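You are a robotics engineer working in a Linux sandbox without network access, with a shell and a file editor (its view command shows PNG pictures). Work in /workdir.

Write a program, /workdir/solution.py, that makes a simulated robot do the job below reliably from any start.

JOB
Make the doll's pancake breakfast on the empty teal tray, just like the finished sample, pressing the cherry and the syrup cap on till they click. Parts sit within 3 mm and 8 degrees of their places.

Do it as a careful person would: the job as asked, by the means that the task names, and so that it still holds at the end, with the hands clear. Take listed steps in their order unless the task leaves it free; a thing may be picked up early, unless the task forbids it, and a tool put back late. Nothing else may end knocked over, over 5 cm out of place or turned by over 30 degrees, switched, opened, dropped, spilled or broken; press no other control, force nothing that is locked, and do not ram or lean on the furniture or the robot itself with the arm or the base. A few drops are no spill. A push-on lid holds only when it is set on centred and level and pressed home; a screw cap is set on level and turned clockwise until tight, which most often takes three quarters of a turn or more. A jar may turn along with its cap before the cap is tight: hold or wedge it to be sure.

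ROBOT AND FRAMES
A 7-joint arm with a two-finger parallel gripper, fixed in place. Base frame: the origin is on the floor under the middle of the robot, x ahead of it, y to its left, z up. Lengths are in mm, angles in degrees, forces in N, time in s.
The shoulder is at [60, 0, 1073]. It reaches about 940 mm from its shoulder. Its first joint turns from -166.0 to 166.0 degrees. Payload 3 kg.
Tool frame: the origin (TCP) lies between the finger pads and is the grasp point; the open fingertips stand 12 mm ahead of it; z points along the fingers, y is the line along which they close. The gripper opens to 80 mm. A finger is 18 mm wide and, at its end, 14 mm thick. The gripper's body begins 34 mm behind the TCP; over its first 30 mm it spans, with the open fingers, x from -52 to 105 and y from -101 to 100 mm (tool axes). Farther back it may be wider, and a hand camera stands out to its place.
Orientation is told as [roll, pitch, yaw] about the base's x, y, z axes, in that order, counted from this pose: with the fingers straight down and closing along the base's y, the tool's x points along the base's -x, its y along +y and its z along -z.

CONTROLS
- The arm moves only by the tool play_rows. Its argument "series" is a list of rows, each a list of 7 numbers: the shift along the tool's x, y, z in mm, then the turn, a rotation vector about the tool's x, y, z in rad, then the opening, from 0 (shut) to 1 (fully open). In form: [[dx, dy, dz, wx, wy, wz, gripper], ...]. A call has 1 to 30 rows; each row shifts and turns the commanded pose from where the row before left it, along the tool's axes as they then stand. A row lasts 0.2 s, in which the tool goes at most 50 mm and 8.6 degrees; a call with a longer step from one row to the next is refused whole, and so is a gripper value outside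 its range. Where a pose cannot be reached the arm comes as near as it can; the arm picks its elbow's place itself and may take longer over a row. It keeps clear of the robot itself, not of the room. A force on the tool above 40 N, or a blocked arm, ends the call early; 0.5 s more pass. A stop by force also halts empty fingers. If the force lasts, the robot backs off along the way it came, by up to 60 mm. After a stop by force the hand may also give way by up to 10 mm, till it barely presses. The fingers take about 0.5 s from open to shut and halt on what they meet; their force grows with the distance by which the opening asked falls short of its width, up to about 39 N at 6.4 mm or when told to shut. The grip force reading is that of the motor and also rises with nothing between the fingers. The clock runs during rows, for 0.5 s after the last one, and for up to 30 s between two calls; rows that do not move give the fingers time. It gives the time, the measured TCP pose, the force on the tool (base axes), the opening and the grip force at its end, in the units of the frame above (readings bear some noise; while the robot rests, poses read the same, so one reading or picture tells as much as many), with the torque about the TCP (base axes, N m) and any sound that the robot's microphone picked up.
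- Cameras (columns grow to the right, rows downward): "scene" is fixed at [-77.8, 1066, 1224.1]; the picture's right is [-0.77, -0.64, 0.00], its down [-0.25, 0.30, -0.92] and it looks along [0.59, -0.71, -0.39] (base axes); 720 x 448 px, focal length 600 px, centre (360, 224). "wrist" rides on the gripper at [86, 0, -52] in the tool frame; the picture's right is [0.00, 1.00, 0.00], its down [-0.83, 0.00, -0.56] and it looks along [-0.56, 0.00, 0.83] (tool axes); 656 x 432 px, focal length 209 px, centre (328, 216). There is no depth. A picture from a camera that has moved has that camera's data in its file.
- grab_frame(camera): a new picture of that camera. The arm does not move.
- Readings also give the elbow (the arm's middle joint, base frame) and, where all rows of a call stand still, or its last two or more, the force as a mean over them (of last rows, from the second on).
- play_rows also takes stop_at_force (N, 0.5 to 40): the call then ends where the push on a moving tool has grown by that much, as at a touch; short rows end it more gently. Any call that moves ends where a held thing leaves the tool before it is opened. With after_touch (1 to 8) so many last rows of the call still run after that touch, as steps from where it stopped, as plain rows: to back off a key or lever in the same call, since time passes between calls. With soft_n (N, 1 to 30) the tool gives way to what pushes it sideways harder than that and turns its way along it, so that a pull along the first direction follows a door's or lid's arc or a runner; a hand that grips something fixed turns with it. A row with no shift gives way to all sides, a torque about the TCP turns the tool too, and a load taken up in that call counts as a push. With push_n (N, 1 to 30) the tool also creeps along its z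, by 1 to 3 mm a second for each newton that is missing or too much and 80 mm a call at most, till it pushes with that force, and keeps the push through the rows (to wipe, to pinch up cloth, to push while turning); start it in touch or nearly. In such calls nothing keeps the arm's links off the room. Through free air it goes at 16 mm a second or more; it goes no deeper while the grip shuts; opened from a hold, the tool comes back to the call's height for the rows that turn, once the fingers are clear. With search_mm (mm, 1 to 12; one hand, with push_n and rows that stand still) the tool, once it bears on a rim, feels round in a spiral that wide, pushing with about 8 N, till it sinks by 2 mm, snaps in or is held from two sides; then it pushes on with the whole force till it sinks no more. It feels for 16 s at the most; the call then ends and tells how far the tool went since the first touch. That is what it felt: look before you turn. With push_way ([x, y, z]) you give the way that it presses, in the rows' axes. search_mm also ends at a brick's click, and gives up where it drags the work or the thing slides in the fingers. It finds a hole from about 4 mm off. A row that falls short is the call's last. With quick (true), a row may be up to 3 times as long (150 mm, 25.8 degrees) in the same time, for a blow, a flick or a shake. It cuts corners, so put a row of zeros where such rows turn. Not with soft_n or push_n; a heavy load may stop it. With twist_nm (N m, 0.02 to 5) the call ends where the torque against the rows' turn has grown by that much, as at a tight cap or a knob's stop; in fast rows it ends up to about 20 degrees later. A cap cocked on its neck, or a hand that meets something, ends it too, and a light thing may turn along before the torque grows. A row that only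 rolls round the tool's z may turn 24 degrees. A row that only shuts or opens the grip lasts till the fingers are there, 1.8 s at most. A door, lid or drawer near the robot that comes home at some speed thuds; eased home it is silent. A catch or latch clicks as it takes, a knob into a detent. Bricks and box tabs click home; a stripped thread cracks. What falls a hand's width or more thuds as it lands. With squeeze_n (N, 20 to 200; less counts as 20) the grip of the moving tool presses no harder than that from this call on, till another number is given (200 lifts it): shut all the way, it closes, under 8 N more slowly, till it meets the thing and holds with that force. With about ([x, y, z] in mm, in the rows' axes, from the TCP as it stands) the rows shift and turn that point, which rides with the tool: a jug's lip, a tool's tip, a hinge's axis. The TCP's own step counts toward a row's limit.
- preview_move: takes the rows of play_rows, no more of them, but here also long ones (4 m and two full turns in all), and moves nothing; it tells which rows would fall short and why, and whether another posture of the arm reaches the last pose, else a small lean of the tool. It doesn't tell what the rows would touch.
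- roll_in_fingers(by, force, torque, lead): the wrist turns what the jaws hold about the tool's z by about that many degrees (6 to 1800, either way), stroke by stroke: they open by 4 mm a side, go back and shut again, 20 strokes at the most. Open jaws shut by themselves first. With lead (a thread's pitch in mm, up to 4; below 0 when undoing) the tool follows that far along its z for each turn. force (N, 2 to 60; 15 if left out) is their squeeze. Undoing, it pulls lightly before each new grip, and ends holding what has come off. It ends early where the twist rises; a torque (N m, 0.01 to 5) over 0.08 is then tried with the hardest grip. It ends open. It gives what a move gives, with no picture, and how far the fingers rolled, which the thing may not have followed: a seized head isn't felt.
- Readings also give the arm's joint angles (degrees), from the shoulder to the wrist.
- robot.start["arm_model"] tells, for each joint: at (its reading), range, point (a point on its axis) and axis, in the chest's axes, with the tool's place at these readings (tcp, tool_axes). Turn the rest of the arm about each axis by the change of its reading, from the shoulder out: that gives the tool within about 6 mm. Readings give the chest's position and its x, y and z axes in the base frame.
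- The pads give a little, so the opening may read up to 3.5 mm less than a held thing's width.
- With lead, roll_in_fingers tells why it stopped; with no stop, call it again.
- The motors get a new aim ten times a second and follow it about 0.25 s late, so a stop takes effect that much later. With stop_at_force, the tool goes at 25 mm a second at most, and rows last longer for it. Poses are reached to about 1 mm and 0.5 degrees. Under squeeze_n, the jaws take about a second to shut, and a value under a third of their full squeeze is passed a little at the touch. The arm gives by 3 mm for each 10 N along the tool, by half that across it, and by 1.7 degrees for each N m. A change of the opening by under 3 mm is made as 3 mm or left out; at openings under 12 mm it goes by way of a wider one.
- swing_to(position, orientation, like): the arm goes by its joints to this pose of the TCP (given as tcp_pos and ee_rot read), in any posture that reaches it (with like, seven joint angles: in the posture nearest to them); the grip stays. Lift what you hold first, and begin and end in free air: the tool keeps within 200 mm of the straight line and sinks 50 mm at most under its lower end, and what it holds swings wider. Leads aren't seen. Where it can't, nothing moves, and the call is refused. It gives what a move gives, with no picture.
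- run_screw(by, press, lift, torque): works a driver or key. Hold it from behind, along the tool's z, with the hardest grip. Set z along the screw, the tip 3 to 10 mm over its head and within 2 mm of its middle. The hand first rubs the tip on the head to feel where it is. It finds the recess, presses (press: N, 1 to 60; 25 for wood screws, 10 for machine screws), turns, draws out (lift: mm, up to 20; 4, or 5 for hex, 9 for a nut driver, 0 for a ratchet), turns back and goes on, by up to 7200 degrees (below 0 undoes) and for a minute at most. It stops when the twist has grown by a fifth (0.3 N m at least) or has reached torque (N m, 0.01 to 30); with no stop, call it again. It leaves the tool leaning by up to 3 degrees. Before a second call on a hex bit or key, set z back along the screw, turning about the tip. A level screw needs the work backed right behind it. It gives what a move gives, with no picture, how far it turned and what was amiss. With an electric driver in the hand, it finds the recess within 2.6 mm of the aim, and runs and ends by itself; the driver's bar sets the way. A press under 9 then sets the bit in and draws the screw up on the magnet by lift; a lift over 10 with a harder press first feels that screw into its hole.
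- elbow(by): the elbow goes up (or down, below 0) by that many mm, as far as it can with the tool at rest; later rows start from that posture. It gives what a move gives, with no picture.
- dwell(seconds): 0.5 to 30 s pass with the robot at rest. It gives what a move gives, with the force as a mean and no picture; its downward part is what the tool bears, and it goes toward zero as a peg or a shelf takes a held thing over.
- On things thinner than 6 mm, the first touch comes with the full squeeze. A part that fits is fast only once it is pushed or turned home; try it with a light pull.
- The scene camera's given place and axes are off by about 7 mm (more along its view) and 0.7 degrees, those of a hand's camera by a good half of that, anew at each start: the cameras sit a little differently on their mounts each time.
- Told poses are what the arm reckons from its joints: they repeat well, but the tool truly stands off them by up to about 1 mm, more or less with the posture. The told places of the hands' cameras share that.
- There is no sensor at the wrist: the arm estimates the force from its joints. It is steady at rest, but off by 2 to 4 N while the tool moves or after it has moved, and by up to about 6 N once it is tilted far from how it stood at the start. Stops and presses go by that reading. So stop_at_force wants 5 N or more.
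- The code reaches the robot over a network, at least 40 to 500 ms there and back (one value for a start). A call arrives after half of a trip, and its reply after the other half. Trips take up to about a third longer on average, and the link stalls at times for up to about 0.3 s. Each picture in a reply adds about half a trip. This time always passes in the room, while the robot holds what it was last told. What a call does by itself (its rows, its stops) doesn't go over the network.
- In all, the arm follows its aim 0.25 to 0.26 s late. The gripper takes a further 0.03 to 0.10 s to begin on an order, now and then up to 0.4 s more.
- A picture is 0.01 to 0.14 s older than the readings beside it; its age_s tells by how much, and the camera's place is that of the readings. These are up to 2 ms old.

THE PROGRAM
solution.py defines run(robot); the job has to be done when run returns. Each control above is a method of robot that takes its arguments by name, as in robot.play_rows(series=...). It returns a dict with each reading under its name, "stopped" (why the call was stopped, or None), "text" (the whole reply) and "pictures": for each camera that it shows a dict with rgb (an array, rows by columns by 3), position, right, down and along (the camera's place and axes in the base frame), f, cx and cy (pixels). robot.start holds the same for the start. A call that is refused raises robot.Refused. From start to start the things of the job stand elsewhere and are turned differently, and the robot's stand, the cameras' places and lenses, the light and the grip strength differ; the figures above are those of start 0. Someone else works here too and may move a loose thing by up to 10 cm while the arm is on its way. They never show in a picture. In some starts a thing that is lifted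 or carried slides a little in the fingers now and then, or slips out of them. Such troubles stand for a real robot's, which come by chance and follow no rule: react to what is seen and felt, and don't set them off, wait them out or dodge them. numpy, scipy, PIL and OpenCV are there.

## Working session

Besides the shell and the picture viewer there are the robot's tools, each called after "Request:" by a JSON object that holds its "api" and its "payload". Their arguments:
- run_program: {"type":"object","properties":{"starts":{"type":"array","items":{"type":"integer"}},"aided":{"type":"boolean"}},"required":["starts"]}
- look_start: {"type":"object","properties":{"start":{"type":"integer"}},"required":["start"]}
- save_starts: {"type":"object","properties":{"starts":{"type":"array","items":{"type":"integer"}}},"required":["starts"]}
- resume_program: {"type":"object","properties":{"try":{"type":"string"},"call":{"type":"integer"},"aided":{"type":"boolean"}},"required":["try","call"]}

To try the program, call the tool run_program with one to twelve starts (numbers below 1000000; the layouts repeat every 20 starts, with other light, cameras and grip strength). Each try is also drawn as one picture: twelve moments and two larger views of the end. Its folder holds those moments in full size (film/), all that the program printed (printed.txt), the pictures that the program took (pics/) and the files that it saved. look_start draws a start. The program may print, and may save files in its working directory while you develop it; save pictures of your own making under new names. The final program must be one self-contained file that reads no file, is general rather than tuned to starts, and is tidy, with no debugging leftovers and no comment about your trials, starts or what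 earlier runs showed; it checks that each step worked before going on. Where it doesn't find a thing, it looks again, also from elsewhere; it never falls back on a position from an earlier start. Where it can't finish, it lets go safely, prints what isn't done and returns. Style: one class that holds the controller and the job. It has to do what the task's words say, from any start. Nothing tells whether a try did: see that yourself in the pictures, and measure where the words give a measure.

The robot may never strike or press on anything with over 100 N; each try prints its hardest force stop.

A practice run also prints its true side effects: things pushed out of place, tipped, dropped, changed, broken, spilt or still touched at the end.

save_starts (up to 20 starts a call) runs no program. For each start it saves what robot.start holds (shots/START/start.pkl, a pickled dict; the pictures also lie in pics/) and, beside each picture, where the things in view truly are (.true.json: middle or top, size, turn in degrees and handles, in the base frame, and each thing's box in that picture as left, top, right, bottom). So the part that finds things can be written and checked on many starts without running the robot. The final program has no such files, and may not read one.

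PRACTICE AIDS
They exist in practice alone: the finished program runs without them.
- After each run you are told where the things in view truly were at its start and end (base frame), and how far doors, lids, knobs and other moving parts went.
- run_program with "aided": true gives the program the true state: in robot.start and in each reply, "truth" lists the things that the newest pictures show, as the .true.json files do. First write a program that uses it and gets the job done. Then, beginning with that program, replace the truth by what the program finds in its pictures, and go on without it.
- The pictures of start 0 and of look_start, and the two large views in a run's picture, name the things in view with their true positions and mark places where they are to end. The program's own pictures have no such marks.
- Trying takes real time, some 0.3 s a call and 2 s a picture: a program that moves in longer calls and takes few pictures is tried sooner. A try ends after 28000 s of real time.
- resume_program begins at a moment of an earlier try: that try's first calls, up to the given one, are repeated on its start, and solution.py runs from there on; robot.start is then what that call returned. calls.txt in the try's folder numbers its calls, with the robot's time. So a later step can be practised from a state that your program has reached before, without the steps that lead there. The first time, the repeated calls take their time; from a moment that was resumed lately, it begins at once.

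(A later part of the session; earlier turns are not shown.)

Request:
{"api": "run_program", "payload": {"starts": [2063,1058,3159,4000,4021,4042,4064,4085,4106,4127,4148,4169], "aided": true}}

```text
start 2063: the program ran to its end; ended at 689 s after 377 calls; force stops 0; side effects: none; picture: runs/031_start2063/film.png
truly, at the start (base frame, mm): doll breakfast tray middle [419.0, 478.0, 799.0], turned -46.0 degrees; large foam pancake middle [285.0, 582.0, 764.0], turned -32.0 degrees; large foam pancake middle [423.0, 299.0, 764.0], turned -25.0 degrees; medium foam pancake middle [578.0, 301.0, 764.0], turned 26.0 degrees; medium foam pancake middle [267.0, 406.0, 764.0], turned 121.0 degrees; small foam pancake middle [701.0, 285.0, 764.0], turned 53.0 degrees; small foam pancake middle [506.0, 323.0, 764.0], turned -132.0 degrees; foam cream swirl middle [351.0, 321.0, 765.0], turned -43.0 degrees; toy strawberry middle [198.0, 461.0, 770.0], turned -90.0 degrees; toy strawberry middle [350.0, 623.0, 770.0], turned -168.0 degrees; toy strawberry middle [556.0, 370.0, 770.0], turned 124.0 degrees; doll egg cup middle [568.0, 145.0, 770.0], turned 90.0 degrees; toy egg middle [716.0, 124.0, 771.0], turned -124.0 degrees; toy juice tumbler middle [493.0, 231.0, 776.0], turned 53.0 degrees; toy syrup bottle middle [645.0, 262.0, 781.0], turned -19.0 degrees; toy cherry middle [335.0, 413.0, 768.0], turned -26.0 degrees
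truly, at the end (base frame, mm): doll breakfast tray middle [419.0, 478.0, 799.0], turned -46.0 degrees; large foam pancake middle [381.0, 518.0, 785.0], turned -18.0 degrees; large foam pancake middle [381.0, 518.0, 777.0], turned 16.0 degrees; medium foam pancake middle [381.0, 518.0, 793.0], turned 74.0 degrees; medium foam pancake middle [381.0, 518.0, 801.0], turned 149.0 degrees; small foam pancake middle [381.0, 518.0, 817.0], turned 117.0 degrees; small foam pancake middle [380.0, 518.0, 809.0], turned -91.0 degrees; foam cream swirl middle [381.0, 518.0, 826.0], turned -17.0 degrees; toy strawberry middle [396.0, 439.0, 781.0], turned 23.0 degrees; toy strawberry middle [421.0, 414.0, 781.0], turned 65.0 degrees; toy strawberry middle [446.0, 388.0, 781.0], turned -7.0 degrees; doll egg cup middle [455.0, 444.0, 779.0], turned 141.0 degrees; toy egg middle [455.0, 443.0, 791.0], turned 148.0 degrees; toy juice tumbler middle [506.0, 446.0, 785.0], turned -34.0 degrees; toy syrup bottle middle [460.0, 494.0, 790.0], turned -45.0 degrees; toy cherry middle [381.0, 518.0, 840.0], turned 19.0 degrees
The breakfast is made.
JUDGE [] 1.3 t=689 pics=89

start 1058: the program ran to its end; ended at 1045 s after 524 calls; force stops 0; side effects: none; picture: runs/031_start1058/film.png
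truly, at the start (base frame, mm): doll breakfast tray middle [346.0, 474.0, 799.0], turned -45.0 degrees; large foam pancake middle [206.0, 568.0, 764.0], turned -39.0 degrees; large foam pancake middle [382.0, 245.0, 764.0], turned -72.0 degrees; medium foam pancake middle [507.0, 239.0, 764.0], turned -174.0 degrees; medium foam pancake middle [138.0, 499.0, 764.0], turned -45.0 degrees; small foam pancake middle [652.0, 173.0, 764.0], turned 46.0 degrees; small foam pancake middle [574.0, 302.0, 764.0], turned 63.0 degrees; foam cream swirl middle [233.0, 415.0, 765.0], turned 81.0 degrees; toy strawberry middle [188.0, 485.0, 770.0], turned 37.0 degrees; toy strawberry middle [272.0, 383.0, 770.0], turned 130.0 degrees; toy strawberry middle [187.0, 376.0, 770.0], turned -150.0 degrees; doll egg cup middle [452.0, 301.0, 770.0], turned 55.0 degrees; toy egg middle [513.0, 64.0, 771.0], turned 109.0 degrees; toy juice tumbler middle [338.0, 340.0, 776.0], turned 169.0 degrees; toy syrup bottle middle [478.0, 397.0, 781.0], turned -39.0 degrees; toy cherry middle [40.0, 606.0, 768.0], turned 75.0 degrees
truly, at the end (base frame, mm): doll breakfast tray middle [346.0, 474.0, 799.0], turned -45.0 degrees; large foam pancake middle [308.0, 513.0, 785.0], turned -40.0 degrees; large foam pancake middle [308.0, 513.0, 777.0], turned -33.0 degrees; medium foam pancake middle [308.0, 513.0, 801.0], turned -112.0 degrees; medium foam pancake middle [307.0, 513.0, 793.0], turned -45.0 degrees; small foam pancake middle [307.0, 513.0, 809.0], turned 110.0 degrees; small foam pancake middle [308.0, 513.0, 817.0], turned 166.0 degrees; foam cream swirl middle [308.0, 513.0, 826.0], turned 95.0 degrees; toy strawberry middle [375.0, 385.0, 781.0], turned -158.0 degrees;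 toy strawberry middle [350.0, 410.0, 781.0], turned -17.0 degrees; toy strawberry middle [325.0, 436.0, 781.0], turned -36.0 degrees; doll egg cup middle [383.0, 441.0, 779.0], turned 100.0 degrees; toy egg middle [384.0, 442.0, 791.0], turned 22.0 degrees; toy juice tumbler middle [433.0, 443.0, 785.0], turned 73.0 degrees; toy syrup bottle middle [386.0, 492.0, 790.0], turned -43.0 degrees; toy cherry middle [308.0, 513.0, 840.0], turned 60.0 degrees
the egg leans in its cup
no egg was found
the small pancake does not go onto its seat
no egg was found
Not done: egg
JUDGE ['egg 2 t35'] 2.3 t=1045 pics=135

start 3159: the program ran to its end; ended at 929 s after 517 calls; force stops 0; side effects: none; picture: runs/031_start3159/film.png
truly, at the start (base frame, mm): doll breakfast tray middle [453.0, 297.0, 799.0], turned -45.0 degrees; large foam pancake middle [328.0, 412.0, 764.0], turned -28.0 degrees; large foam pancake middle [674.0, 102.0, 764.0], turned -179.0 degrees; medium foam pancake middle [426.0, 142.0, 764.0], turned 157.0 degrees; medium foam pancake middle [276.0, 341.0, 764.0], turned -47.0 degrees; small foam pancake middle [598.0, 76.0, 764.0], turned 133.0 degrees; small foam pancake middle [566.0, -31.0, 764.0], turned 60.0 degrees; foam cream swirl middle [344.0, 194.0, 765.0], turned 62.0 degrees; toy strawberry middle [648.0, 183.0, 770.0], turned 116.0 degrees; toy strawberry middle [556.0, 126.0, 770.0], turned 178.0 degrees; toy strawberry middle [366.0, 238.0, 770.0], turned 168.0 degrees; doll egg cup middle [486.0, 22.0, 770.0], turned -89.0 degrees; toy egg middle [523.0, 60.0, 771.0], turned -142.0 degrees; toy juice tumbler middle [589.0, 235.0, 776.0], turned 143.0 degrees; toy syrup bottle middle [655.0, -44.0, 781.0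], turned 32.0 degrees; toy cherry middle [391.0, 442.0, 768.0], turned 169.0 degrees
truly, at the end (base frame, mm): doll breakfast tray middle [452.0, 297.0, 799.0], turned -45.0 degrees; large foam pancake middle [413.0, 336.0, 777.0], turned -8.0 degrees; large foam pancake middle [414.0, 335.0, 785.0], turned -109.0 degrees; medium foam pancake middle [413.0, 336.0, 801.0], turned -138.0 degrees; medium foam pancake middle [413.0, 336.0, 793.0], turned -34.0 degrees; small foam pancake middle [413.0, 336.0, 809.0], turned -159.0 degrees; small foam pancake middle [413.0, 336.0, 817.0], turned 150.0 degrees; foam cream swirl middle [413.0, 336.0, 826.0], turned 103.0 degrees; toy strawberry middle [481.0, 207.0, 781.0], turned -13.0 degrees; toy strawberry middle [430.0, 259.0, 781.0], turned -11.0 degrees; toy strawberry middle [455.0, 233.0, 781.0], turned 31.0 degrees; doll egg cup middle [489.0, 264.0, 779.0], turned -70.0 degrees; toy egg middle [489.0, 263.0, 791.0], turned 132.0 degrees; toy juice tumbler middle [580.0, 324.0, 772.0], turned -149.0 degrees; toy syrup bottle middle [492.0, 314.0, 790.0], turned -45.0 degrees; toy cherry middle [413.0, 336.0, 840.0], turned -147.0 degrees
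the bottle's label faces the wrong way
the tumbler does not show clearly
the tumbler slipped out
no tumbler was found
no tumbler was found
Not done: tumbler
JUDGE ['tumbler 72 t88'] 72.0 t=929 pics=151

start 4000: the program ran to its end; ended at 689 s after 381 calls; force stops 0; side effects: none; picture: runs/031_start4000/film.png
truly, at the start (base frame, mm): doll breakfast tray middle [559.0, 474.0, 799.0], turned -45.0 degrees; large foam pancake middle [491.0, 646.0, 764.0], turned -106.0 degrees; large foam pancake middle [629.0, 289.0, 764.0], turned -2.0 degrees; medium foam pancake middle [815.0, 320.0, 764.0], turned -119.0 degrees; medium foam pancake middle [374.0, 487.0, 764.0], turned -23.0 degrees; small foam pancake middle [684.0, 366.0, 764.0], turned -90.0 degrees; small foam pancake middle [488.0, 303.0, 764.0], turned -147.0 degrees; foam cream swirl middle [431.0, 390.0, 765.0], turned 100.0 degrees; toy strawberry middle [404.0, 432.0, 770.0], turned 134.0 degrees; toy strawberry middle [450.0, 562.0, 770.0], turned -163.0 degrees; toy strawberry middle [762.0, 128.0, 770.0], turned 131.0 degrees; doll egg cup middle [678.0, 230.0, 770.0], turned 130.0 degrees; toy egg middle [592.0, 234.0, 771.0], turned -69.0 degrees; toy juice tumbler middle [862.0, 215.0, 776.0], turned 95.0 degrees; toy syrup bottle middle [536.0, 343.0, 781.0], turned 75.0 degrees; toy cherry middle [310.0, 511.0, 768.0], turned 112.0 degrees
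truly, at the end (base frame, mm): doll breakfast tray middle [559.0, 474.0, 799.0], turned -45.0 degrees; large foam pancake middle [520.0, 513.0, 777.0], turned -131.0 degrees; large foam pancake middle [520.0, 513.0, 785.0], turned 47.0 degrees; medium foam pancake middle [520.0, 513.0, 793.0], turned -132.0 degrees; medium foam pancake middle [520.0, 513.0, 801.0], turned -8.0 degrees; small foam pancake middle [520.0, 513.0, 817.0], turned -51.0 degrees; small foam pancake middle [520.0, 513.0, 809.0], turned -94.0 degrees; foam cream swirl middle [520.0, 513.0, 826.0], turned 139.0 degrees; toy strawberry middle [563.0, 410.0, 781.0], turned -14.0 degrees; toy strawberry middle [588.0, 384.0, 781.0], turned 9.0 degrees; toy strawberry middle [537.0, 435.0, 781.0], turned -64.0 degrees; doll egg cup middle [596.0, 440.0, 779.0], turned -165.0 degrees; toy egg middle [596.0, 440.0, 791.0], turned -165.0 degrees; toy juice tumbler middle [646.0, 443.0, 785.0], turned -108.0 degrees; toy syrup bottle middle [599.0, 491.0, 790.0], turned -46.0 degrees; toy cherry middle [520.0, 513.0, 840.0], turned 131.0 degrees
The breakfast is made.
JUDGE [] 1.0 t=689 pics=90

start 4021: the program ran to its end; ended at 624 s after 375 calls; force stops 0; side effects: none; picture: runs/031_start4021/film.png
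truly, at the start (base frame, mm): doll breakfast tray middle [417.0, 545.0, 799.0], turned -45.0 degrees; large foam pancake middle [295.0, 659.0, 764.0], turned -52.0 degrees; large foam pancake middle [641.0, 364.0, 764.0], turned 105.0 degrees; medium foam pancake middle [672.0, 239.0, 764.0], turned -117.0 degrees; medium foam pancake middle [197.0, 562.0, 764.0], turned -46.0 degrees; small foam pancake middle [571.0, 410.0, 764.0], turned -38.0 degrees; small foam pancake middle [395.0, 398.0, 764.0], turned -35.0 degrees; foam cream swirl middle [271.0, 523.0, 765.0], turned 102.0 degrees; toy strawberry middle [522.0, 424.0, 770.0], turned 130.0 degrees; toy strawberry middle [415.0, 345.0, 770.0], turned 28.0 degrees; toy strawberry middle [471.0, 396.0, 770.0], turned -63.0 degrees; doll egg cup middle [592.0, 218.0, 770.0], turned 21.0 degrees; toy egg middle [379.0, 449.0, 771.0], turned 67.0 degrees; toy juice tumbler middle [315.0, 456.0, 776.0], turned 128.0 degrees; toy syrup bottle middle [716.0, 296.0, 781.0], turned -10.0 degrees; toy cherry middle [115.0, 632.0, 768.0], turned -72.0 degrees
truly, at the end (base frame, mm): doll breakfast tray middle [417.0, 545.0, 799.0], turned -45.0 degrees; large foam pancake middle [378.0, 584.0, 785.0], turned -39.0 degrees; large foam pancake middle [378.0, 584.0, 777.0], turned 154.0 degrees; medium foam pancake middle [378.0, 584.0, 793.0], turned -57.0 degrees; medium foam pancake middle [378.0, 584.0, 801.0], turned -51.0 degrees; small foam pancake middle [378.0, 584.0, 809.0], turned 4.0 degrees; small foam pancake middle [378.0, 584.0, 817.0], turned -12.0 degrees; foam cream swirl middle [378.0, 584.0, 826.0], turned 140.0 degrees; toy strawberry middle [421.0, 480.0, 781.0], turned -34.0 degrees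; toy strawberry middle [445.0, 455.0, 781.0], turned -115.0 degrees; toy strawberry middle [395.0, 505.0, 781.0], turned 71.0 degrees; doll egg cup middle [454.0, 512.0, 779.0], turned 162.0 degrees; toy egg middle [454.0, 511.0, 791.0], turned -25.0 degrees; toy juice tumbler middle [505.0, 513.0, 785.0], turned 5.0 degrees; toy syrup bottle middle [457.0, 562.0, 790.0], turned -44.0 degrees; toy cherry middle [378.0, 584.0, 840.0], turned -75.0 degrees
The breakfast is made.
JUDGE [] 1.2 t=624 pics=89

start 4042: the program ran to its end; ended at 776 s after 378 calls; force stops 0; side effects: none; picture: runs/031_start4042/film.png
truly, at the start (base frame, mm): doll breakfast tray middle [488.0, 332.0, 799.0], turned -45.0 degrees; large foam pancake middle [361.0, 435.0, 764.0], turned -46.0 degrees; large foam pancake middle [701.0, 56.0, 764.0], turned -134.0 degrees; medium foam pancake middle [767.0, 104.0, 764.0], turned -141.0 degrees; medium foam pancake middle [305.0, 315.0, 764.0], turned -75.0 degrees; small foam pancake middle [548.0, 163.0, 764.0], turned 120.0 degrees; small foam pancake middle [433.0, 185.0, 764.0], turned -110.0 degrees; foam cream swirl middle [377.0, 297.0, 765.0], turned 64.0 degrees; toy strawberry middle [378.0, 222.0, 770.0], turned 109.0 degrees; toy strawberry middle [597.0, 139.0, 770.0], turned -43.0 degrees; toy strawberry middle [426.0, 256.0, 770.0], turned -138.0 degrees; doll egg cup middle [636.0, 70.0, 770.0], turned 134.0 degrees; toy egg middle [557.0, 43.0, 771.0], turned -128.0 degrees; toy juice tumbler middle [713.0, 181.0, 776.0], turned -150.0 degrees; toy syrup bottle middle [798.0, 13.0, 781.0], turned -165.0 degrees; toy cherry middle [186.0, 378.0, 768.0], turned -124.0 degrees
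truly, at the end (base frame, mm): doll breakfast tray middle [488.0, 332.0, 799.0], turned -45.0 degrees; large foam pancake middle [449.0, 371.0, 785.0], turned -17.0 degrees; large foam pancake middle [449.0, 371.0, 777.0], turned -66.0 degrees; medium foam pancake middle [449.0, 371.0, 793.0], turned -72.0 degrees; medium foam pancake middle [449.0, 371.0, 801.0], turned -47.0 degrees; small foam pancake middle [449.0, 371.0, 809.0], turned 164.0 degrees; small foam pancake middle [449.0, 371.0, 817.0], turned -43.0 degrees; foam cream swirl middle [449.0, 371.0, 826.0], turned 119.0 degrees; toy strawberry middle [466.0, 293.0, 781.0], turned -131.0 degrees; toy strawberry middle [517.0, 242.0, 781.0], turned -125.0 degrees; toy strawberry middle [492.0, 268.0, 781.0], turned 94.0 degrees; doll egg cup middle [525.0, 299.0, 779.0], turned 114.0 degrees; toy egg middle [525.0, 298.0, 791.0], turned 151.0 degrees; toy juice tumbler middle [576.0, 301.0, 785.0], turned 135.0 degrees; toy syrup bottle middle [528.0, 349.0, 790.0], turned -44.0 degrees; toy cherry middle [449.0, 371.0, 840.0], turned -119.0 degrees
The breakfast is made.
JUDGE [] 1.0 t=775 pics=89

start 4064: the program ran to its end; ended at 613 s after 374 calls; force stops 0; side effects: none; picture: runs/031_start4064/film.png
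truly, at the start (base frame, mm): doll breakfast tray middle [382.0, 439.0, 799.0], turned -45.0 degrees; large foam pancake middle [300.0, 583.0, 764.0], turned -30.0 degrees; large foam pancake middle [619.0, 46.0, 764.0], turned 35.0 degrees; medium foam pancake middle [377.0, 229.0, 764.0], turned 138.0 degrees; medium foam pancake middle [213.0, 505.0, 764.0], turned 54.0 degrees; small foam pancake middle [517.0, 331.0, 764.0], turned -69.0 degrees; small foam pancake middle [446.0, 172.0, 764.0], turned 36.0 degrees; foam cream swirl middle [198.0, 384.0, 765.0], turned -79.0 degrees; toy strawberry middle [453.0, 271.0, 770.0], turned -35.0 degrees; toy strawberry middle [273.0, 309.0, 770.0], turned 145.0 degrees; toy strawberry middle [253.0, 409.0, 770.0], turned 52.0 degrees; doll egg cup middle [650.0, 258.0, 770.0], turned -177.0 degrees; toy egg middle [683.0, 182.0, 771.0], turned 34.0 degrees; toy juice tumbler middle [547.0, 203.0, 776.0], turned 3.0 degrees; toy syrup bottle middle [678.0, 92.0, 781.0], turned -76.0 degrees; toy cherry middle [145.0, 482.0, 768.0], turned -87.0 degrees
truly, at the end (base frame, mm): doll breakfast tray middle [382.0, 439.0, 799.0], turned -45.0 degrees; large foam pancake middle [343.0, 478.0, 785.0], turned 2.0 degrees; large foam pancake middle [343.0, 478.0, 777.0], turned 110.0 degrees; medium foam pancake middle [343.0, 477.0, 801.0], turned -169.0 degrees; medium foam pancake middle [343.0, 478.0, 793.0], turned 57.0 degrees; small foam pancake middle [343.0, 477.0, 817.0], turned -15.0 degrees; small foam pancake middle [343.0, 477.0, 809.0], turned 90.0 degrees; foam cream swirl middle [343.0, 477.0, 826.0], turned -71.0 degrees; toy strawberry middle [360.0, 400.0, 781.0], turned 116.0 degrees; toy strawberry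 middle [385.0, 374.0, 781.0], turned -2.0 degrees; toy strawberry middle [411.0, 349.0, 781.0], turned -93.0 degrees; doll egg cup middle [419.0, 404.0, 779.0], turned 143.0 degrees; toy egg middle [419.0, 403.0, 791.0], turned -68.0 degrees; toy juice tumbler middle [469.0, 407.0, 785.0], turned -80.0 degrees; toy syrup bottle middle [422.0, 456.0, 790.0], turned -46.0 degrees; toy cherry middle [343.0, 478.0, 840.0], turned -87.0 degrees
The breakfast is made.
JUDGE [] 2.1 t=613 pics=89

start 4085: the program ran to its end; ended at 668 s after 362 calls; force stops 0; side effects: none; picture: runs/031_start4085/film.png
truly, at the start (base frame, mm): doll breakfast tray middle [577.0, 457.0, 799.0], turned -45.0 degrees; large foam pancake middle [454.0, 404.0, 764.0], turned -66.0 degrees; large foam pancake middle [584.0, 254.0, 764.0], turned -50.0 degrees; medium foam pancake middle [722.0, 196.0, 764.0], turned -125.0 degrees; medium foam pancake middle [436.0, 549.0, 764.0], turned 0.0 degrees; small foam pancake middle [876.0, 251.0, 764.0], turned -84.0 degrees; small foam pancake middle [816.0, 76.0, 764.0], turned -14.0 degrees; foam cream swirl middle [486.0, 613.0, 765.0], turned -72.0 degrees; toy strawberry middle [497.0, 304.0, 770.0], turned 166.0 degrees; toy strawberry middle [687.0, 354.0, 770.0], turned -28.0 degrees; toy strawberry middle [544.0, 340.0, 770.0], turned -31.0 degrees; doll egg cup middle [854.0, 163.0, 770.0], turned 121.0 degrees; toy egg middle [715.0, 280.0, 771.0], turned 80.0 degrees; toy juice tumbler middle [758.0, 113.0, 776.0], turned 179.0 degrees; toy syrup bottle middle [648.0, 321.0, 781.0], turned -91.0 degrees; toy cherry middle [407.0, 473.0, 768.0], turned 34.0 degrees
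truly, at the end (base frame, mm): doll breakfast tray middle [577.0, 457.0, 799.0], turned -45.0 degrees; large foam pancake middle [538.0, 495.0, 785.0], turned -33.0 degrees; large foam pancake middle [538.0, 496.0, 777.0], turned 5.0 degrees; medium foam pancake middle [538.0, 495.0, 793.0], turned -68.0 degrees; medium foam pancake middle [538.0, 496.0, 801.0], turned 9.0 degrees; small foam pancake middle [538.0, 496.0, 817.0], turned -145.0 degrees; small foam pancake middle [538.0, 496.0, 809.0], turned 59.0 degrees; foam cream swirl middle [538.0, 496.0, 826.0], turned -100.0 degrees; toy strawberry middle [607.0, 367.0, 781.0], turned 25.0 degrees; toy strawberry middle [581.0, 393.0, 781.0], turned 175.0 degrees; toy strawberry middle [555.0, 417.0, 781.0], turned 113.0 degrees; doll egg cup middle [949.0, 145.0, 770.0], turned 133.0 degrees; toy egg middle [715.0, 280.0, 771.0], turned 80.0 degrees; toy juice tumbler middle [665.0, 426.0, 785.0], turned 111.0 degrees; toy syrup bottle middle [617.0, 475.0, 790.0], turned -46.0 degrees; toy cherry middle [538.0, 496.0, 840.0], turned 81.0 degrees
the egg cup does not show clearly
the egg cup is out of reach
the egg cup is out of reach
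the egg cup is out of reach
the egg cup is out of reach
the egg cup is out of reach
the egg cup is out of reach
the egg cup is out of reach
the egg cup is out of reach
the egg cup is out of reach
the egg cup is out of reach
the egg cup is out of reach
the egg cup is out of reach
the egg cup is out of reach
Not done: egg cup, egg
JUDGE ['egg cup 436 t0', 'egg 176 t0'] 435.6 t=668 pics=89

start 4106: the program ran to its end; ended at 405 s after 211 calls; force stops 0; side effects: none; picture: runs/031_start4106/film.png
truly, at the start (base frame, mm): doll breakfast tray middle [577.0, 470.0, 799.0], turned -45.0 degrees; large foam pancake middle [417.0, 555.0, 764.0], turned -45.0 degrees; large foam pancake middle [748.0, 187.0, 764.0], turned -45.0 degrees; medium foam pancake middle [766.0, 279.0, 764.0], turned -114.0 degrees; medium foam pancake middle [415.0, 409.0, 764.0], turned -44.0 degrees; small foam pancake middle [878.0, 243.0, 764.0], turned 39.0 degrees; small foam pancake middle [689.0, 338.0, 764.0], turned -99.0 degrees; foam cream swirl middle [517.0, 370.0, 765.0], turned 55.0 degrees; toy strawberry middle [642.0, 290.0, 770.0], turned -8.0 degrees; toy strawberry middle [510.0, 600.0, 770.0], turned -14.0 degrees; toy strawberry middle [683.0, 227.0, 770.0], turned -44.0 degrees; doll egg cup middle [535.0, 273.0, 770.0], turned 32.0 degrees; toy egg middle [483.0, 284.0, 771.0], turned 101.0 degrees; toy juice tumbler middle [896.0, 181.0, 776.0], turned -34.0 degrees; toy syrup bottle middle [700.0, 149.0, 781.0], turned -168.0 degrees; toy cherry middle [464.0, 619.0, 768.0], turned -171.0 degrees
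truly, at the end (base frame, mm): doll breakfast tray middle [577.0, 470.0, 799.0], turned -45.0 degrees; large foam pancake middle [417.0, 555.0, 764.0], turned -45.0 degrees; large foam pancake middle [748.0, 187.0, 764.0], turned -45.0 degrees; medium foam pancake middle [766.0, 279.0, 764.0], turned -114.0 degrees; medium foam pancake middle [415.0, 409.0, 764.0], turned -44.0 degrees; small foam pancake middle [878.0, 243.0, 764.0], turned 39.0 degrees; small foam pancake middle [689.0, 338.0, 764.0], turned -99.0 degrees; foam cream swirl middle [517.0, 370.0, 765.0], turned 55.0 degrees; toy strawberry middle [581.0, 406.0, 781.0], turned -142.0 degrees; toy strawberry middle [607.0, 381.0, 781.0], turned -26.0 degrees; toy strawberry middle [555.0, 431.0, 781.0], turned 103.0 degrees; doll egg cup middle [614.0, 437.0, 779.0], turned -13.0 degrees; toy egg middle [613.0, 436.0, 791.0], turned -14.0 degrees; toy juice tumbler middle [664.0, 439.0, 785.0], turned 85.0 degrees; toy syrup bottle middle [617.0, 488.0, 790.0], turned -45.0 degrees; toy cherry middle [464.0, 619.0, 768.0], turned -171.0 degrees
the arm met something
the arm was held up (out of reach)
the arm was held up (out of reach)
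Not done: egg, large pancake, large pancake, medium pancake, medium pancake, small pancake, small pancake, cream, cherry, syrup cap
JUDGE ['large pa 130 t0', 'large pa 131 t0', 'medium p 161 t0', 'medium p 163 t0', 'small pa 232 t0', 'small pa 234 t0', 'cream 153 t0', 'cherry 151 t0'] 234.1 t=404 pics=52

start 4127: the program ran to its end; ended at 692 s after 376 calls; force stops 0; side effects: none; picture: runs/031_start4127/film.png
truly, at the start (base frame, mm): doll breakfast tray middle [452.0, 439.0, 799.0], turned -45.0 degrees; large foam pancake middle [334.0, 558.0, 764.0], turned -88.0 degrees; large foam pancake middle [426.0, 300.0, 764.0], turned -48.0 degrees; medium foam pancake middle [671.0, 228.0, 764.0], turned 20.0 degrees; medium foam pancake middle [258.0, 471.0, 764.0], turned -38.0 degrees; small foam pancake middle [762.0, 187.0, 764.0], turned -21.0 degrees; small foam pancake middle [587.0, 127.0, 764.0], turned 71.0 degrees; foam cream swirl middle [368.0, 369.0, 765.0], turned -38.0 degrees; toy strawberry middle [561.0, 184.0, 770.0], turned 46.0 degrees; toy strawberry middle [494.0, 202.0, 770.0], turned 15.0 degrees; toy strawberry middle [545.0, 273.0, 770.0], turned 42.0 degrees; doll egg cup middle [305.0, 366.0, 770.0], turned 56.0 degrees; toy egg middle [471.0, 242.0, 771.0], turned -92.0 degrees; toy juice tumbler middle [621.0, 340.0, 776.0], turned -151.0 degrees; toy syrup bottle middle [636.0, 86.0, 781.0], turned -54.0 degrees; toy cherry middle [413.0, 601.0, 768.0], turned 111.0 degrees
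truly, at the end (base frame, mm): doll breakfast tray middle [452.0, 439.0, 799.0], turned -45.0 degrees; large foam pancake middle [413.0, 478.0, 785.0], turned -72.0 degrees; large foam pancake middle [413.0, 477.0, 777.0], turned -9.0 degrees; medium foam pancake middle [413.0, 478.0, 793.0], turned 79.0 degrees; medium foam pancake middle [413.0, 478.0, 801.0], turned -27.0 degrees; small foam pancake middle [413.0, 478.0, 817.0], turned 73.0 degrees; small foam pancake middle [413.0, 478.0, 809.0], turned 137.0 degrees; foam cream swirl middle [413.0, 478.0, 826.0], turned 6.0 degrees; toy strawberry middle [481.0, 349.0, 781.0], turned -76.0 degrees; toy strawberry middle [455.0, 375.0, 781.0], turned -108.0 degrees; toy strawberry middle [430.0, 400.0, 781.0], turned 167.0 degrees; doll egg cup middle [488.0, 405.0, 779.0], turned -17.0 degrees; toy egg middle [489.0, 406.0, 791.0], turned 162.0 degrees; toy juice tumbler middle [539.0, 408.0, 785.0], turned 119.0 degrees; toy syrup bottle middle [491.0, 457.0, 790.0], turned -47.0 degrees; toy cherry middle [413.0, 477.0, 840.0], turned 63.0 degrees
The breakfast is made.
JUDGE [] 1.3 t=691 pics=89

start 4148: the program ran to its end; ended at 701 s after 399 calls; force stops 0; side effects: none; picture: runs/031_start4148/film.png
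truly, at the start (base frame, mm): doll breakfast tray middle [495.0, 389.0, 799.0], turned -42.0 degrees; large foam pancake middle [392.0, 544.0, 764.0], turned -73.0 degrees; large foam pancake middle [516.0, 191.0, 764.0], turned -45.0 degrees; medium foam pancake middle [755.0, 125.0, 764.0], turned -148.0 degrees; medium foam pancake middle [275.0, 418.0, 764.0], turned -6.0 degrees; small foam pancake middle [698.0, 189.0, 764.0], turned -152.0 degrees; small foam pancake middle [768.0, 228.0, 764.0], turned 156.0 degrees; foam cream swirl middle [472.0, 239.0, 765.0], turned 109.0 degrees; toy strawberry middle [585.0, 279.0, 770.0], turned -48.0 degrees; toy strawberry middle [656.0, 284.0, 770.0], turned 36.0 degrees; toy strawberry middle [381.0, 267.0, 770.0], turned -179.0 degrees; doll egg cup middle [638.0, 34.0, 770.0], turned -48.0 degrees; toy egg middle [415.0, 333.0, 771.0], turned 73.0 degrees; toy juice tumbler middle [725.0, 52.0, 776.0], turned -42.0 degrees; toy syrup bottle middle [582.0, 166.0, 781.0], turned -157.0 degrees; toy cherry middle [359.0, 319.0, 768.0], turned -165.0 degrees
truly, at the end (base frame, mm): doll breakfast tray middle [495.0, 389.0, 799.0], turned -42.0 degrees; large foam pancake middle [454.0, 426.0, 785.0], turned -43.0 degrees; large foam pancake middle [455.0, 426.0, 777.0], turned 16.0 degrees; medium foam pancake middle [454.0, 427.0, 793.0], turned -65.0 degrees; medium foam pancake middle [455.0, 426.0, 801.0], turned 21.0 degrees; small foam pancake middle [454.0, 427.0, 809.0], turned -87.0 degrees; small foam pancake middle [454.0, 427.0, 817.0], turned -129.0 degrees; foam cream swirl middle [455.0, 426.0, 826.0], turned 162.0 degrees; toy strawberry middle [529.0, 301.0, 781.0], turned 128.0 degrees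; toy strawberry middle [502.0, 325.0, 781.0], turned -92.0 degrees; toy strawberry middle [475.0, 349.0, 781.0], turned -38.0 degrees; doll egg cup middle [534.0, 357.0, 779.0], turned 35.0 degrees; toy egg middle [534.0, 357.0, 791.0], turned -23.0 degrees; toy juice tumbler middle [585.0, 362.0, 785.0], turned -101.0 degrees; toy syrup bottle middle [534.0, 408.0, 790.0], turned -42.0 degrees; toy cherry middle [455.0, 426.0, 840.0], turned -129.0 degrees
the syrup bottle does not show clearly
The breakfast is made.
JUDGE [] 1.3 t=701 pics=101

start 4169: the program ran to its end; ended at 667 s after 376 calls; force stops 0; side effects: none; picture: runs/031_start4169/film.png
truly, at the start (base frame, mm): doll breakfast tray middle [488.0, 403.0, 799.0], turned -45.0 degrees; large foam pancake middle [300.0, 430.0, 764.0], turned -65.0 degrees; large foam pancake middle [810.0, 164.0, 764.0], turned -72.0 degrees; medium foam pancake middle [616.0, 254.0, 764.0], turned 43.0 degrees; medium foam pancake middle [375.0, 282.0, 764.0], turned -102.0 degrees; small foam pancake middle [722.0, 42.0, 764.0], turned 147.0 degrees; small foam pancake middle [474.0, 213.0, 764.0], turned 19.0 degrees; foam cream swirl middle [351.0, 365.0, 765.0], turned -83.0 degrees; toy strawberry middle [539.0, 192.0, 770.0], turned -136.0 degrees; toy strawberry middle [446.0, 296.0, 770.0], turned -20.0 degrees; toy strawberry middle [649.0, 216.0, 770.0], turned -22.0 degrees; doll egg cup middle [594.0, 105.0, 770.0], turned -23.0 degrees; toy egg middle [661.0, 131.0, 771.0], turned 67.0 degrees; toy juice tumbler middle [593.0, 193.0, 776.0], turned -134.0 degrees; toy syrup bottle middle [693.0, 266.0, 781.0], turned 64.0 degrees; toy cherry middle [184.0, 523.0,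 768.0], turned 93.0 degrees
truly, at the end (base frame, mm): doll breakfast tray middle [487.0, 403.0, 799.0], turned -45.0 degrees; large foam pancake middle [448.0, 442.0, 785.0], turned -45.0 degrees; large foam pancake middle [449.0, 442.0, 777.0], turned -6.0 degrees; medium foam pancake middle [449.0, 442.0, 801.0], turned 109.0 degrees; medium foam pancake middle [448.0, 442.0, 793.0], turned -68.0 degrees; small foam pancake middle [448.0, 442.0, 809.0], turned -136.0 degrees; small foam pancake middle [448.0, 442.0, 817.0], turned 77.0 degrees; foam cream swirl middle [448.0, 442.0, 826.0], turned -54.0 degrees; toy strawberry middle [491.0, 339.0, 781.0], turned 106.0 degrees; toy strawberry middle [517.0, 313.0, 781.0], turned -158.0 degrees; toy strawberry middle [465.0, 364.0, 781.0], turned 100.0 degrees; doll egg cup middle [524.0, 369.0, 779.0], turned -49.0 degrees; toy egg middle [525.0, 369.0, 791.0], turned -21.0 degrees; toy juice tumbler middle [575.0, 372.0, 785.0], turned 148.0 degrees; toy syrup bottle middle [526.0, 421.0, 790.0], turned -41.0 degrees; toy cherry middle [448.0, 442.0, 840.0], turned 96.0 degrees
The breakfast is made.
JUDGE [] 1.3 t=666 pics=89
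```

```bash
cd /workdir/runs; echo 4106; tail -12 031_start4106/trace.txt | head -0; grep -v judge 031_start4106/trace.txt | tail -8 | cut -c1-220; tail -14 031_start4106/moves.txt | cut -c1-330; echo; echo 1058; grep -n -A14 "kind=egg " 031_start1058/trace.txt | head -24| cut -c1-220
```

```text
4106
[169 p44 t330] check off=[0.3,0.4,-0.0] score=0.56 marks=153 clicked=False
[169 p44 t330] grasp kind=egg at=[483.5,284.6,760.3] score=0.94 room=50.00 att=(78.93,0)
[175 p46 t338] near foot=[483.5,284.5,760.2] kind=egg scores=(1.00,1.00)
[179 p46 t345] picked yaw=None foot=[-0.2,-0.0,14.3] w=14.00
[182 p47 t352] hover step=egg plan={cost=-1.75 room=1.28 lift=8.00 attitude=(-31.76,0)} tray=[0.1,0.1,-0.2,0.0] marks=92 slide=0
[185 p47 t358] down left=7.17 clicked=False
[196 p51 t375] egg up=0.60 best=(0.92,[614.0,436.4,790.2],38,225)
[205 p51 t399] trouble text=the arm met something
197 26 None 382.6 [614.3, 436.6, 855.5] [0.1, 0.0, 45.0] [0.0, 0.1, -2.1] 26.9 0.1 q -4.1  None  [] 
198 3 None 383.9 [614.3, 436.0, 822.5] [0.1, 0.0, 45.0] [0.3, -0.2, -2.4] 26.9 0.1 q -5.4  None  [] 
199 15 6.0 387.5 [614.2, 436.5, 803.0] [0.1, 0.0, 45.0] [-0.1, -0.1, -1.1] 26.9 0.0 q -5.1  None  [] 
200 3 None 389.2 [614.3, 436.5, 803.1] [0.1, 0.0, 45.0] [-0.2, -0.2, -1.1] 13.6 21.6 q -5.1  None  [] 
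201 5 None 390.9 [614.3, 436.3, 809.6] [0.1, 0.0, 45.0] [-0.1, -0.2, -2.0] 13.6 20.4 q -5.1  None  [] 
202 6 None 392.5 [617.1, 439.7, 807.6] [-0.1, 25.2, 44.6] [0.8, 0.2, -1.2] 13.6 19.9 q -5.6  None ['out of reach, approached as far as the arm can: row 5 (row 5: the arm is stretched; short by 1.0 mm and 5.0 degrees)'] [] 
203 9 6.0 395.0 [611.6, 434.5, 807.8] [0.0, 27.2, 45.0] [1.6, 1.3, 3.6] 13.6 20.4 q -5.6  None  [] 
204 3 None 396.9 [611.5, 434.5, 808.0] [0.1, 27.3, 45.0] [0.6, 0.8, -0.8] 25.5 0.0 q -5.6  None  [] 
205 5 None 398.7 [608.5, 433.6, 830.1] [-0.3, 28.3, 44.9] [0.3, -0.8, -2.2] 25.5 0.1 q -4.5  None  [] 
206 3 None 399.5 [608.5, 433.6, 830.0] [-0.3, 28.2, 44.9] [0.4, -0.8, -2.2] 25.5 0.1 q -4.5  None ['out of reach, approached as far as the arm can: row 1 (row 1: the arm is stretched; short by 26.0 mm and 0.0 degrees)'] [] 
207 3 None 400.4 [607.5, 431.6, 847.4] [0.1, 28.9, 45.1] [-0.3, 0.1, 0.1] 25.5 0.1 q -4.3  None ['out of reach, approached as far as the arm can: row 1 (row 1: the arm is stretched; short by 9.0 mm and 0.0 degrees)'] [] 
208 3 None 401.4 [605.3, 430.5, 862.9] [-0.1, 29.5, 45.0] [-0.1, -0.1, -1.6] 25.5 0.0 q -4.2  None ['out of reach, approached as far as the arm can: row 2 (row 2: the arm is stretched; short by 17.0 mm and 1.0 degrees)'] [] 
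209 5 None 402.7 [603.9, 428.0, 912.0] [-0.1, 29.4, 45.0] [0.3, 0.7, -1.4] 25.5 0.1 q -3.1  None ['out of reach, approached as far as the arm can: row 3 (row 3: the arm is stretched; short by 25.0 mm and 0.0 degrees)'] [] 
210 5 None 404.4 [575.3, 465.0, 942.0] [0.1, 20.2, 41.9] [-0.1, -0.3, -1.1] 25.5 0.1 q -1.9  None  [] 

1058
38:[148 p40 t297] grasp kind=egg cup at=[452.1,301.1,760.2] score=0.78 room=31.33 att=(82.53,0)
39:[155 p42 t309] near foot=[452.8,301.0,760.2] kind=egg cup scores=(0.71,0.98)
40-[159 p42 t317] picked yaw=None foot=[-0.3,-0.0,20.4] w=22.60
41-[163 p43 t322] hover step=egg cup plan={cost=-9.94 room=5.02 lift=0.00 attitude=(128.68,0)} tray=[-0.4,0.6,-0.2,-0.1] marks=73 slide=0
42-[165 p43 t327] down left=0.18 clicked=False
43-[169 p44 t332] check off=[0.0,0.0,-0.0] score=0.52 marks=116 clicked=False
44:[169 p44 t332] grasp kind=egg at=[512.6,63.9,760.1] score=0.89 room=50.00 att=(53.06,0)
45:[175 p46 t341] near foot=[513.2,63.7,760.1] kind=egg scores=(1.00,1.00)
46-[179 p46 t349] picked yaw=None foot=[-0.0,-0.0,15.6] w=13.80
47-[182 p47 t358] hover step=egg plan={cost=-5.23 room=2.64 lift=8.00 attitude=(-31.32,0)} tray=[0.4,-0.2,-0.1,0.1] marks=87 slide=0
48-[185 p47 t365] down left=5.71 clicked=False
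49-[196 p51 t382] egg up=0.60 best=(0.87,[383.8,441.3,790.0],38,30)
50-[196 p51 t382] trouble text=the egg leans in its cup
51-[218 p61 t423] survey cpu=26.63 n=9 samples=([-334.4,5.0,6.5]) clutter=60 loose=((large pa,1.00,[187,-137]),(medium p,1.00,[-165,-130]),(medium p,1.00,[279,-52]),(small pa,1.00,[429,4]),(large pa,0.99,[-166,-33]),(sma
52-[243 p73 t500] survey cpu=24.92 n=9 samples=([-334.4,5.0,6.5]) clutter=68 loose=((large pa,1.00,[187,-136]),(medium p,1.00,[-165,-130]),(medium p,1.00,[279,-52]),(small pa,1.00,[429,4]),(small pa,1.00,[282,40]),(large
53-[243 p73 t500] trouble text=no egg was found
54-[243 p73 t500] grasp kind=large pancake at=[382.2,245.5,760.1] score=1.00 room=39.46 att=(82.32,0)
55-[249 p75 t537] near foot=[382.3,245.3,760.2] kind=large pancake scores=(1.00,1.00)
56-[253 p75 t545] picked yaw=None foot=[0.5,-0.0,13.2] w=37.20
57-[256 p76 t551] hover step=large pancake plan={cost=1.28 room=2.18 lift=21.00 attitude=(124.20,0)} tray=[-0.0,0.1,0.0,-0.0] marks=145 slide=0
58-[259 p76 t558] down left=59.27 clicked=False
59-[262 p77 t561] check off=[0.1,0.1,0.0] score=0.56 marks=150 clicked=False
--
131:[524 p135 t1045] judge kind=egg cup off=[-0.5,0.8,0.0] tilt=0 yaw=145.00
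```

```bash
cd /workdir/runs; echo 3159; grep -v judge 031_start3159/trace.txt | head -40 | cut -c1-200; grep "judge kind=egg " 031*/trace.txt | cut -c1-150; grep "\] egg" 031*/trace.txt | cut -c1-150
```

```text
3159
[16 p8 t24] tray pose=[452.2,297.2,760.6,314.7] mount=[-4.4,-0.9,-1.1,0.6,0.5,0.4] gain=[1.399999976158142,1.600000023841858,1.600000023841858]
[19 p8 t35] felt error=-0.55 touched=True
[40 p18 t72] survey cpu=25.44 n=16 samples=([-336.9,-12.9,-2.0]) clutter=77 loose=((cream,0.84,[-4,-151]),(egg cup,0.74,[218,-170]),(large pa,0.73,[294,21]),(small pa,0.72,[259,-52]),(small pa,0.72,[3
[40 p18 t72] labelfit n=10 e=(-116.26,0.09) true=-77.26
[40 p18 t72] grasp kind=syrup bottle at=[653.3,-42.7,760.0] score=0.64 room=10.96 att=(-24.12,0)
[46 p20 t106] near foot=[654.6,-42.5,759.9] kind=syrup bottle scores=(0.83,0.79)
[51 p21 t114] labelfit n=13 e=(-25.26,0.16) true=-77.26
[51 p21 t114] picked yaw=-49.39 foot=[0.4,0.0,20.8] w=21.30
[55 p22 t122] hover step=syrup bottle plan={cost=-8.82 room=2.75 lift=0.00 attitude=(-49.39,0)} tray=[-0.1,-0.2,-0.3,0.2] marks=117 slide=0
[57 p22 t126] down left=-0.20 clicked=False
[61 p23 t130] check off=[0.8,-0.4,-0.0] score=0.77 marks=173 clicked=False
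[63 p24 t133] labelfit n=1 e=(-52.26,0.44) true=-51.26
[63 p24 t133] label error=-52.26 shown=0.44
[65 p25 t139] labelfit n=2 e=(-52.26,0.44) true=-51.26
[65 p25 t139] label error=-52.26 shown=0.44
[67 p26 t143] labelfit n=3 e=(-51.26,0.98) true=-51.26
[67 p26 t143] label error=-51.26 shown=0.98
[67 p26 t143] trouble text=the bottle's label faces the wrong way
[68 p26 t144] labelfit n=3 e=(-51.26,0.98) true=-51.26
[68 p26 t144] grasp kind=syrup bottle at=[492.0,313.5,768.4] score=1.00 room=10.77 att=(60.95,30)
[73 p28 t151] near foot=[492.2,313.4,768.4] kind=syrup bottle scores=(0.50,0.58)
[78 p29 t159] labelfit n=6 e=(-51.26,1.00) true=-51.26
[78 p29 t159] picked yaw=9.69 foot=[-11.2,0.0,21.1] w=21.00
[82 p30 t164] hover step=syrup bottle plan={cost=-10.09 room=3.61 lift=0.00 attitude=(9.69,30)} tray=[-0.6,0.1,-0.2,-0.0] marks=179 slide=0
[84 p30 t168] down left=-0.63 clicked=False
[88 p31 t172] check off=[-0.6,-0.0,-0.0] score=0.52 marks=199 clicked=False
[90 p32 t175] labelfit n=1 e=(0.74,0.89) true=0.74
[90 p32 t175] label error=0.74 shown=0.89
[90 p32 t175] grasp kind=tumbler at=[588.8,234.9,760.1] score=0.66 room=10.98 att=(113.94,0)
[97 p34 t183] near foot=[589.0,235.6,760.2] kind=tumbler scores=(0.81,-0.50)
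[97 p34 t183] trouble text=the tumbler does not show clearly
[118 p44 t219] survey cpu=21.58 n=15 samples=([-336.9,-12.9,-2.0]) clutter=82 loose=((large pa,1.00,[-170,-7]),(medium p,1.00,[-156,-95]),(cream,0.89,[-3,-151]),(cherry,0.85,[-145,58]),(syrup ca,0.84,
[118 p44 t219] grasp kind=tumbler at=[617.5,312.9,760.1] score=0.51 room=14.33 att=(74.29,0)
[123 p46 t247] near foot=[616.9,312.3,760.3] kind=tumbler scores=(0.79,1.00)
[127 p46 t255] picked yaw=None foot=[-0.2,0.0,24.0] w=23.10
[129 p46 t258] trouble text=the tumbler slipped out
[150 p56 t293] survey cpu=19.81 n=15 samples=([-336.9,-12.9,-2.0]) clutter=85 loose=((large pa,1.00,[-170,-7]),(medium p,1.00,[-156,-94]),(cream,0.91,[-3,-150]),(syrup ca,0.86,[373,-49]),(large pa,0.8
[175 p68 t353] survey cpu=20.90 n=14 samples=([-336.9,-12.9,-2.0]) clutter=96 loose=((large pa,1.00,[-170,-8]),(medium p,1.00,[-155,-95]),(small pa,0.99,[312,-150]),(cream,0.91,[-3,-151]),(syrup ca,0.
[175 p68 t353] trouble text=no tumbler was found
[175 p68 t353] grasp kind=strawberry at=[554.9,126.4,760.0] score=0.77 room=13.42 att=(59.31,0)
031_start1058/trace.txt:[524 p135 t1045] judge kind=egg cup off=[-0.5,0.8,0.0] tilt=0 yaw=145.00
031_start1058/trace.txt:[524 p135 t1045] judge kind=egg off=[-0.5,2.2,0.0] tilt=35 yaw=67.00
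031_start2063/trace.txt:[377 p89 t689] judge kind=egg cup off=[-0.5,0.3,0.0] tilt=0 yaw=-173.00
031_start2063/trace.txt:[377 p89 t689] judge kind=egg off=[0.2,-0.4,0.0] tilt=0 yaw=-166.00
031_start3159/trace.txt:[517 p151 t929] judge kind=egg cup off=[-0.5,0.8,0.0] tilt=0 yaw=-25.00
031_start3159/trace.txt:[517 p151 t929] judge kind=egg off=[0.2,0.1,0.0] tilt=0 yaw=177.00
031_start4000/trace.txt:[381 p90 t689] judge kind=egg cup off=[0.2,0.1,0.0] tilt=0 yaw=-120.00
031_start4000/trace.txt:[381 p90 t689] judge kind=egg off=[0.2,0.1,0.0] tilt=0 yaw=-120.00
031_start4021/trace.txt:[375 p89 t624] judge kind=egg cup off=[-0.5,0.8,0.0] tilt=0 yaw=-153.00
031_start4021/trace.txt:[375 p89 t624] judge kind=egg off=[0.2,0.1,0.0] tilt=0 yaw=20.00
031_start4042/trace.txt:[378 p89 t775] judge kind=egg cup off=[-0.5,0.8,0.0] tilt=0 yaw=159.00
031_start4042/trace.txt:[378 p89 t775] judge kind=egg off=[0.2,0.1,0.0] tilt=0 yaw=-164.00
031_start4064/trace.txt:[374 p89 t613] judge kind=egg cup off=[0.9,-0.6,0.0] tilt=0 yaw=-172.00
031_start4064/trace.txt:[374 p89 t613] judge kind=egg off=[1.6,-1.3,0.0] tilt=0 yaw=-23.00
031_start4085/trace.txt:[362 p89 t668] judge kind=egg cup off=[433.7,40.4,-9.0] tilt=0 yaw=178.00
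031_start4085/trace.txt:[362 p89 t668] judge kind=egg off=[172.7,-29.6,-20.0] tilt=0 yaw=125.00
031_start4106/trace.txt:[211 p52 t404] judge kind=egg cup off=[-0.5,0.8,0.0] tilt=0 yaw=32.00
031_start4106/trace.txt:[211 p52 t404] judge kind=egg off=[-0.5,-0.6,0.0] tilt=0 yaw=31.00
031_start4127/trace.txt:[376 p89 t691] judge kind=egg cup off=[-0.5,-0.6,0.0] tilt=0 yaw=28.00
031_start4127/trace.txt:[376 p89 t691] judge kind=egg off=[-0.5,0.8,0.0] tilt=0 yaw=-153.00
031_start4148/trace.txt:[399 p101 t701] judge kind=egg cup off=[0.4,0.3,0.0] tilt=0 yaw=77.00
031_start4148/trace.txt:[399 p101 t701] judge kind=egg off=[0.4,0.3,0.0] tilt=0 yaw=19.00
031_start4169/trace.txt:[376 p89 t666] judge kind=egg cup off=[0.2,0.1,0.0] tilt=0 yaw=-4.00
031_start4169/trace.txt:[376 p89 t666] judge kind=egg off=[0.9,0.8,0.0] tilt=0 yaw=24.00
031_start1058/trace.txt:[196 p51 t382] egg up=0.60 best=(0.87,[383.8,441.3,790.0],38,30)
031_start2063/trace.txt:[196 p51 t392] egg up=0.82 best=(0.58,[456.2,443.9,788.7],22,240)
031_start3159/trace.txt:[286 p91 t546] egg up=0.81 best=(0.61,[488.1,264.2,789.1],22,300)
031_start4000/trace.txt:[197 p52 t386] egg up=0.81 best=(0.61,[594.8,439.7,788.6],22,15)
031_start4021/trace.txt:[196 p51 t344] egg up=0.85 best=(0.64,[455.1,511.8,788.5],22,225)
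031_start4042/trace.txt:[194 p51 t418] egg up=0.78 best=(0.55,[523.7,299.7,788.8],22,315)
031_start4064/trace.txt:[196 p51 t336] egg up=0.86 best=(0.63,[418.3,403.5,789.1],22,330)
031_start4106/trace.txt:[196 p51 t375] egg up=0.60 best=(0.92,[614.0,436.4,790.2],38,225)
031_start4127/trace.txt:[196 p51 t380] egg up=0.78 best=(0.61,[487.4,405.2,789.4],22,30)
031_start4148/trace.txt:[218 p63 t417] egg up=0.81 best=(0.61,[534.6,358.2,789.1],22,210)
031_start4169/trace.txt:[194 p51 t365] egg up=0.81 best=(0.65,[524.5,370.3,789.2],22,285)
```

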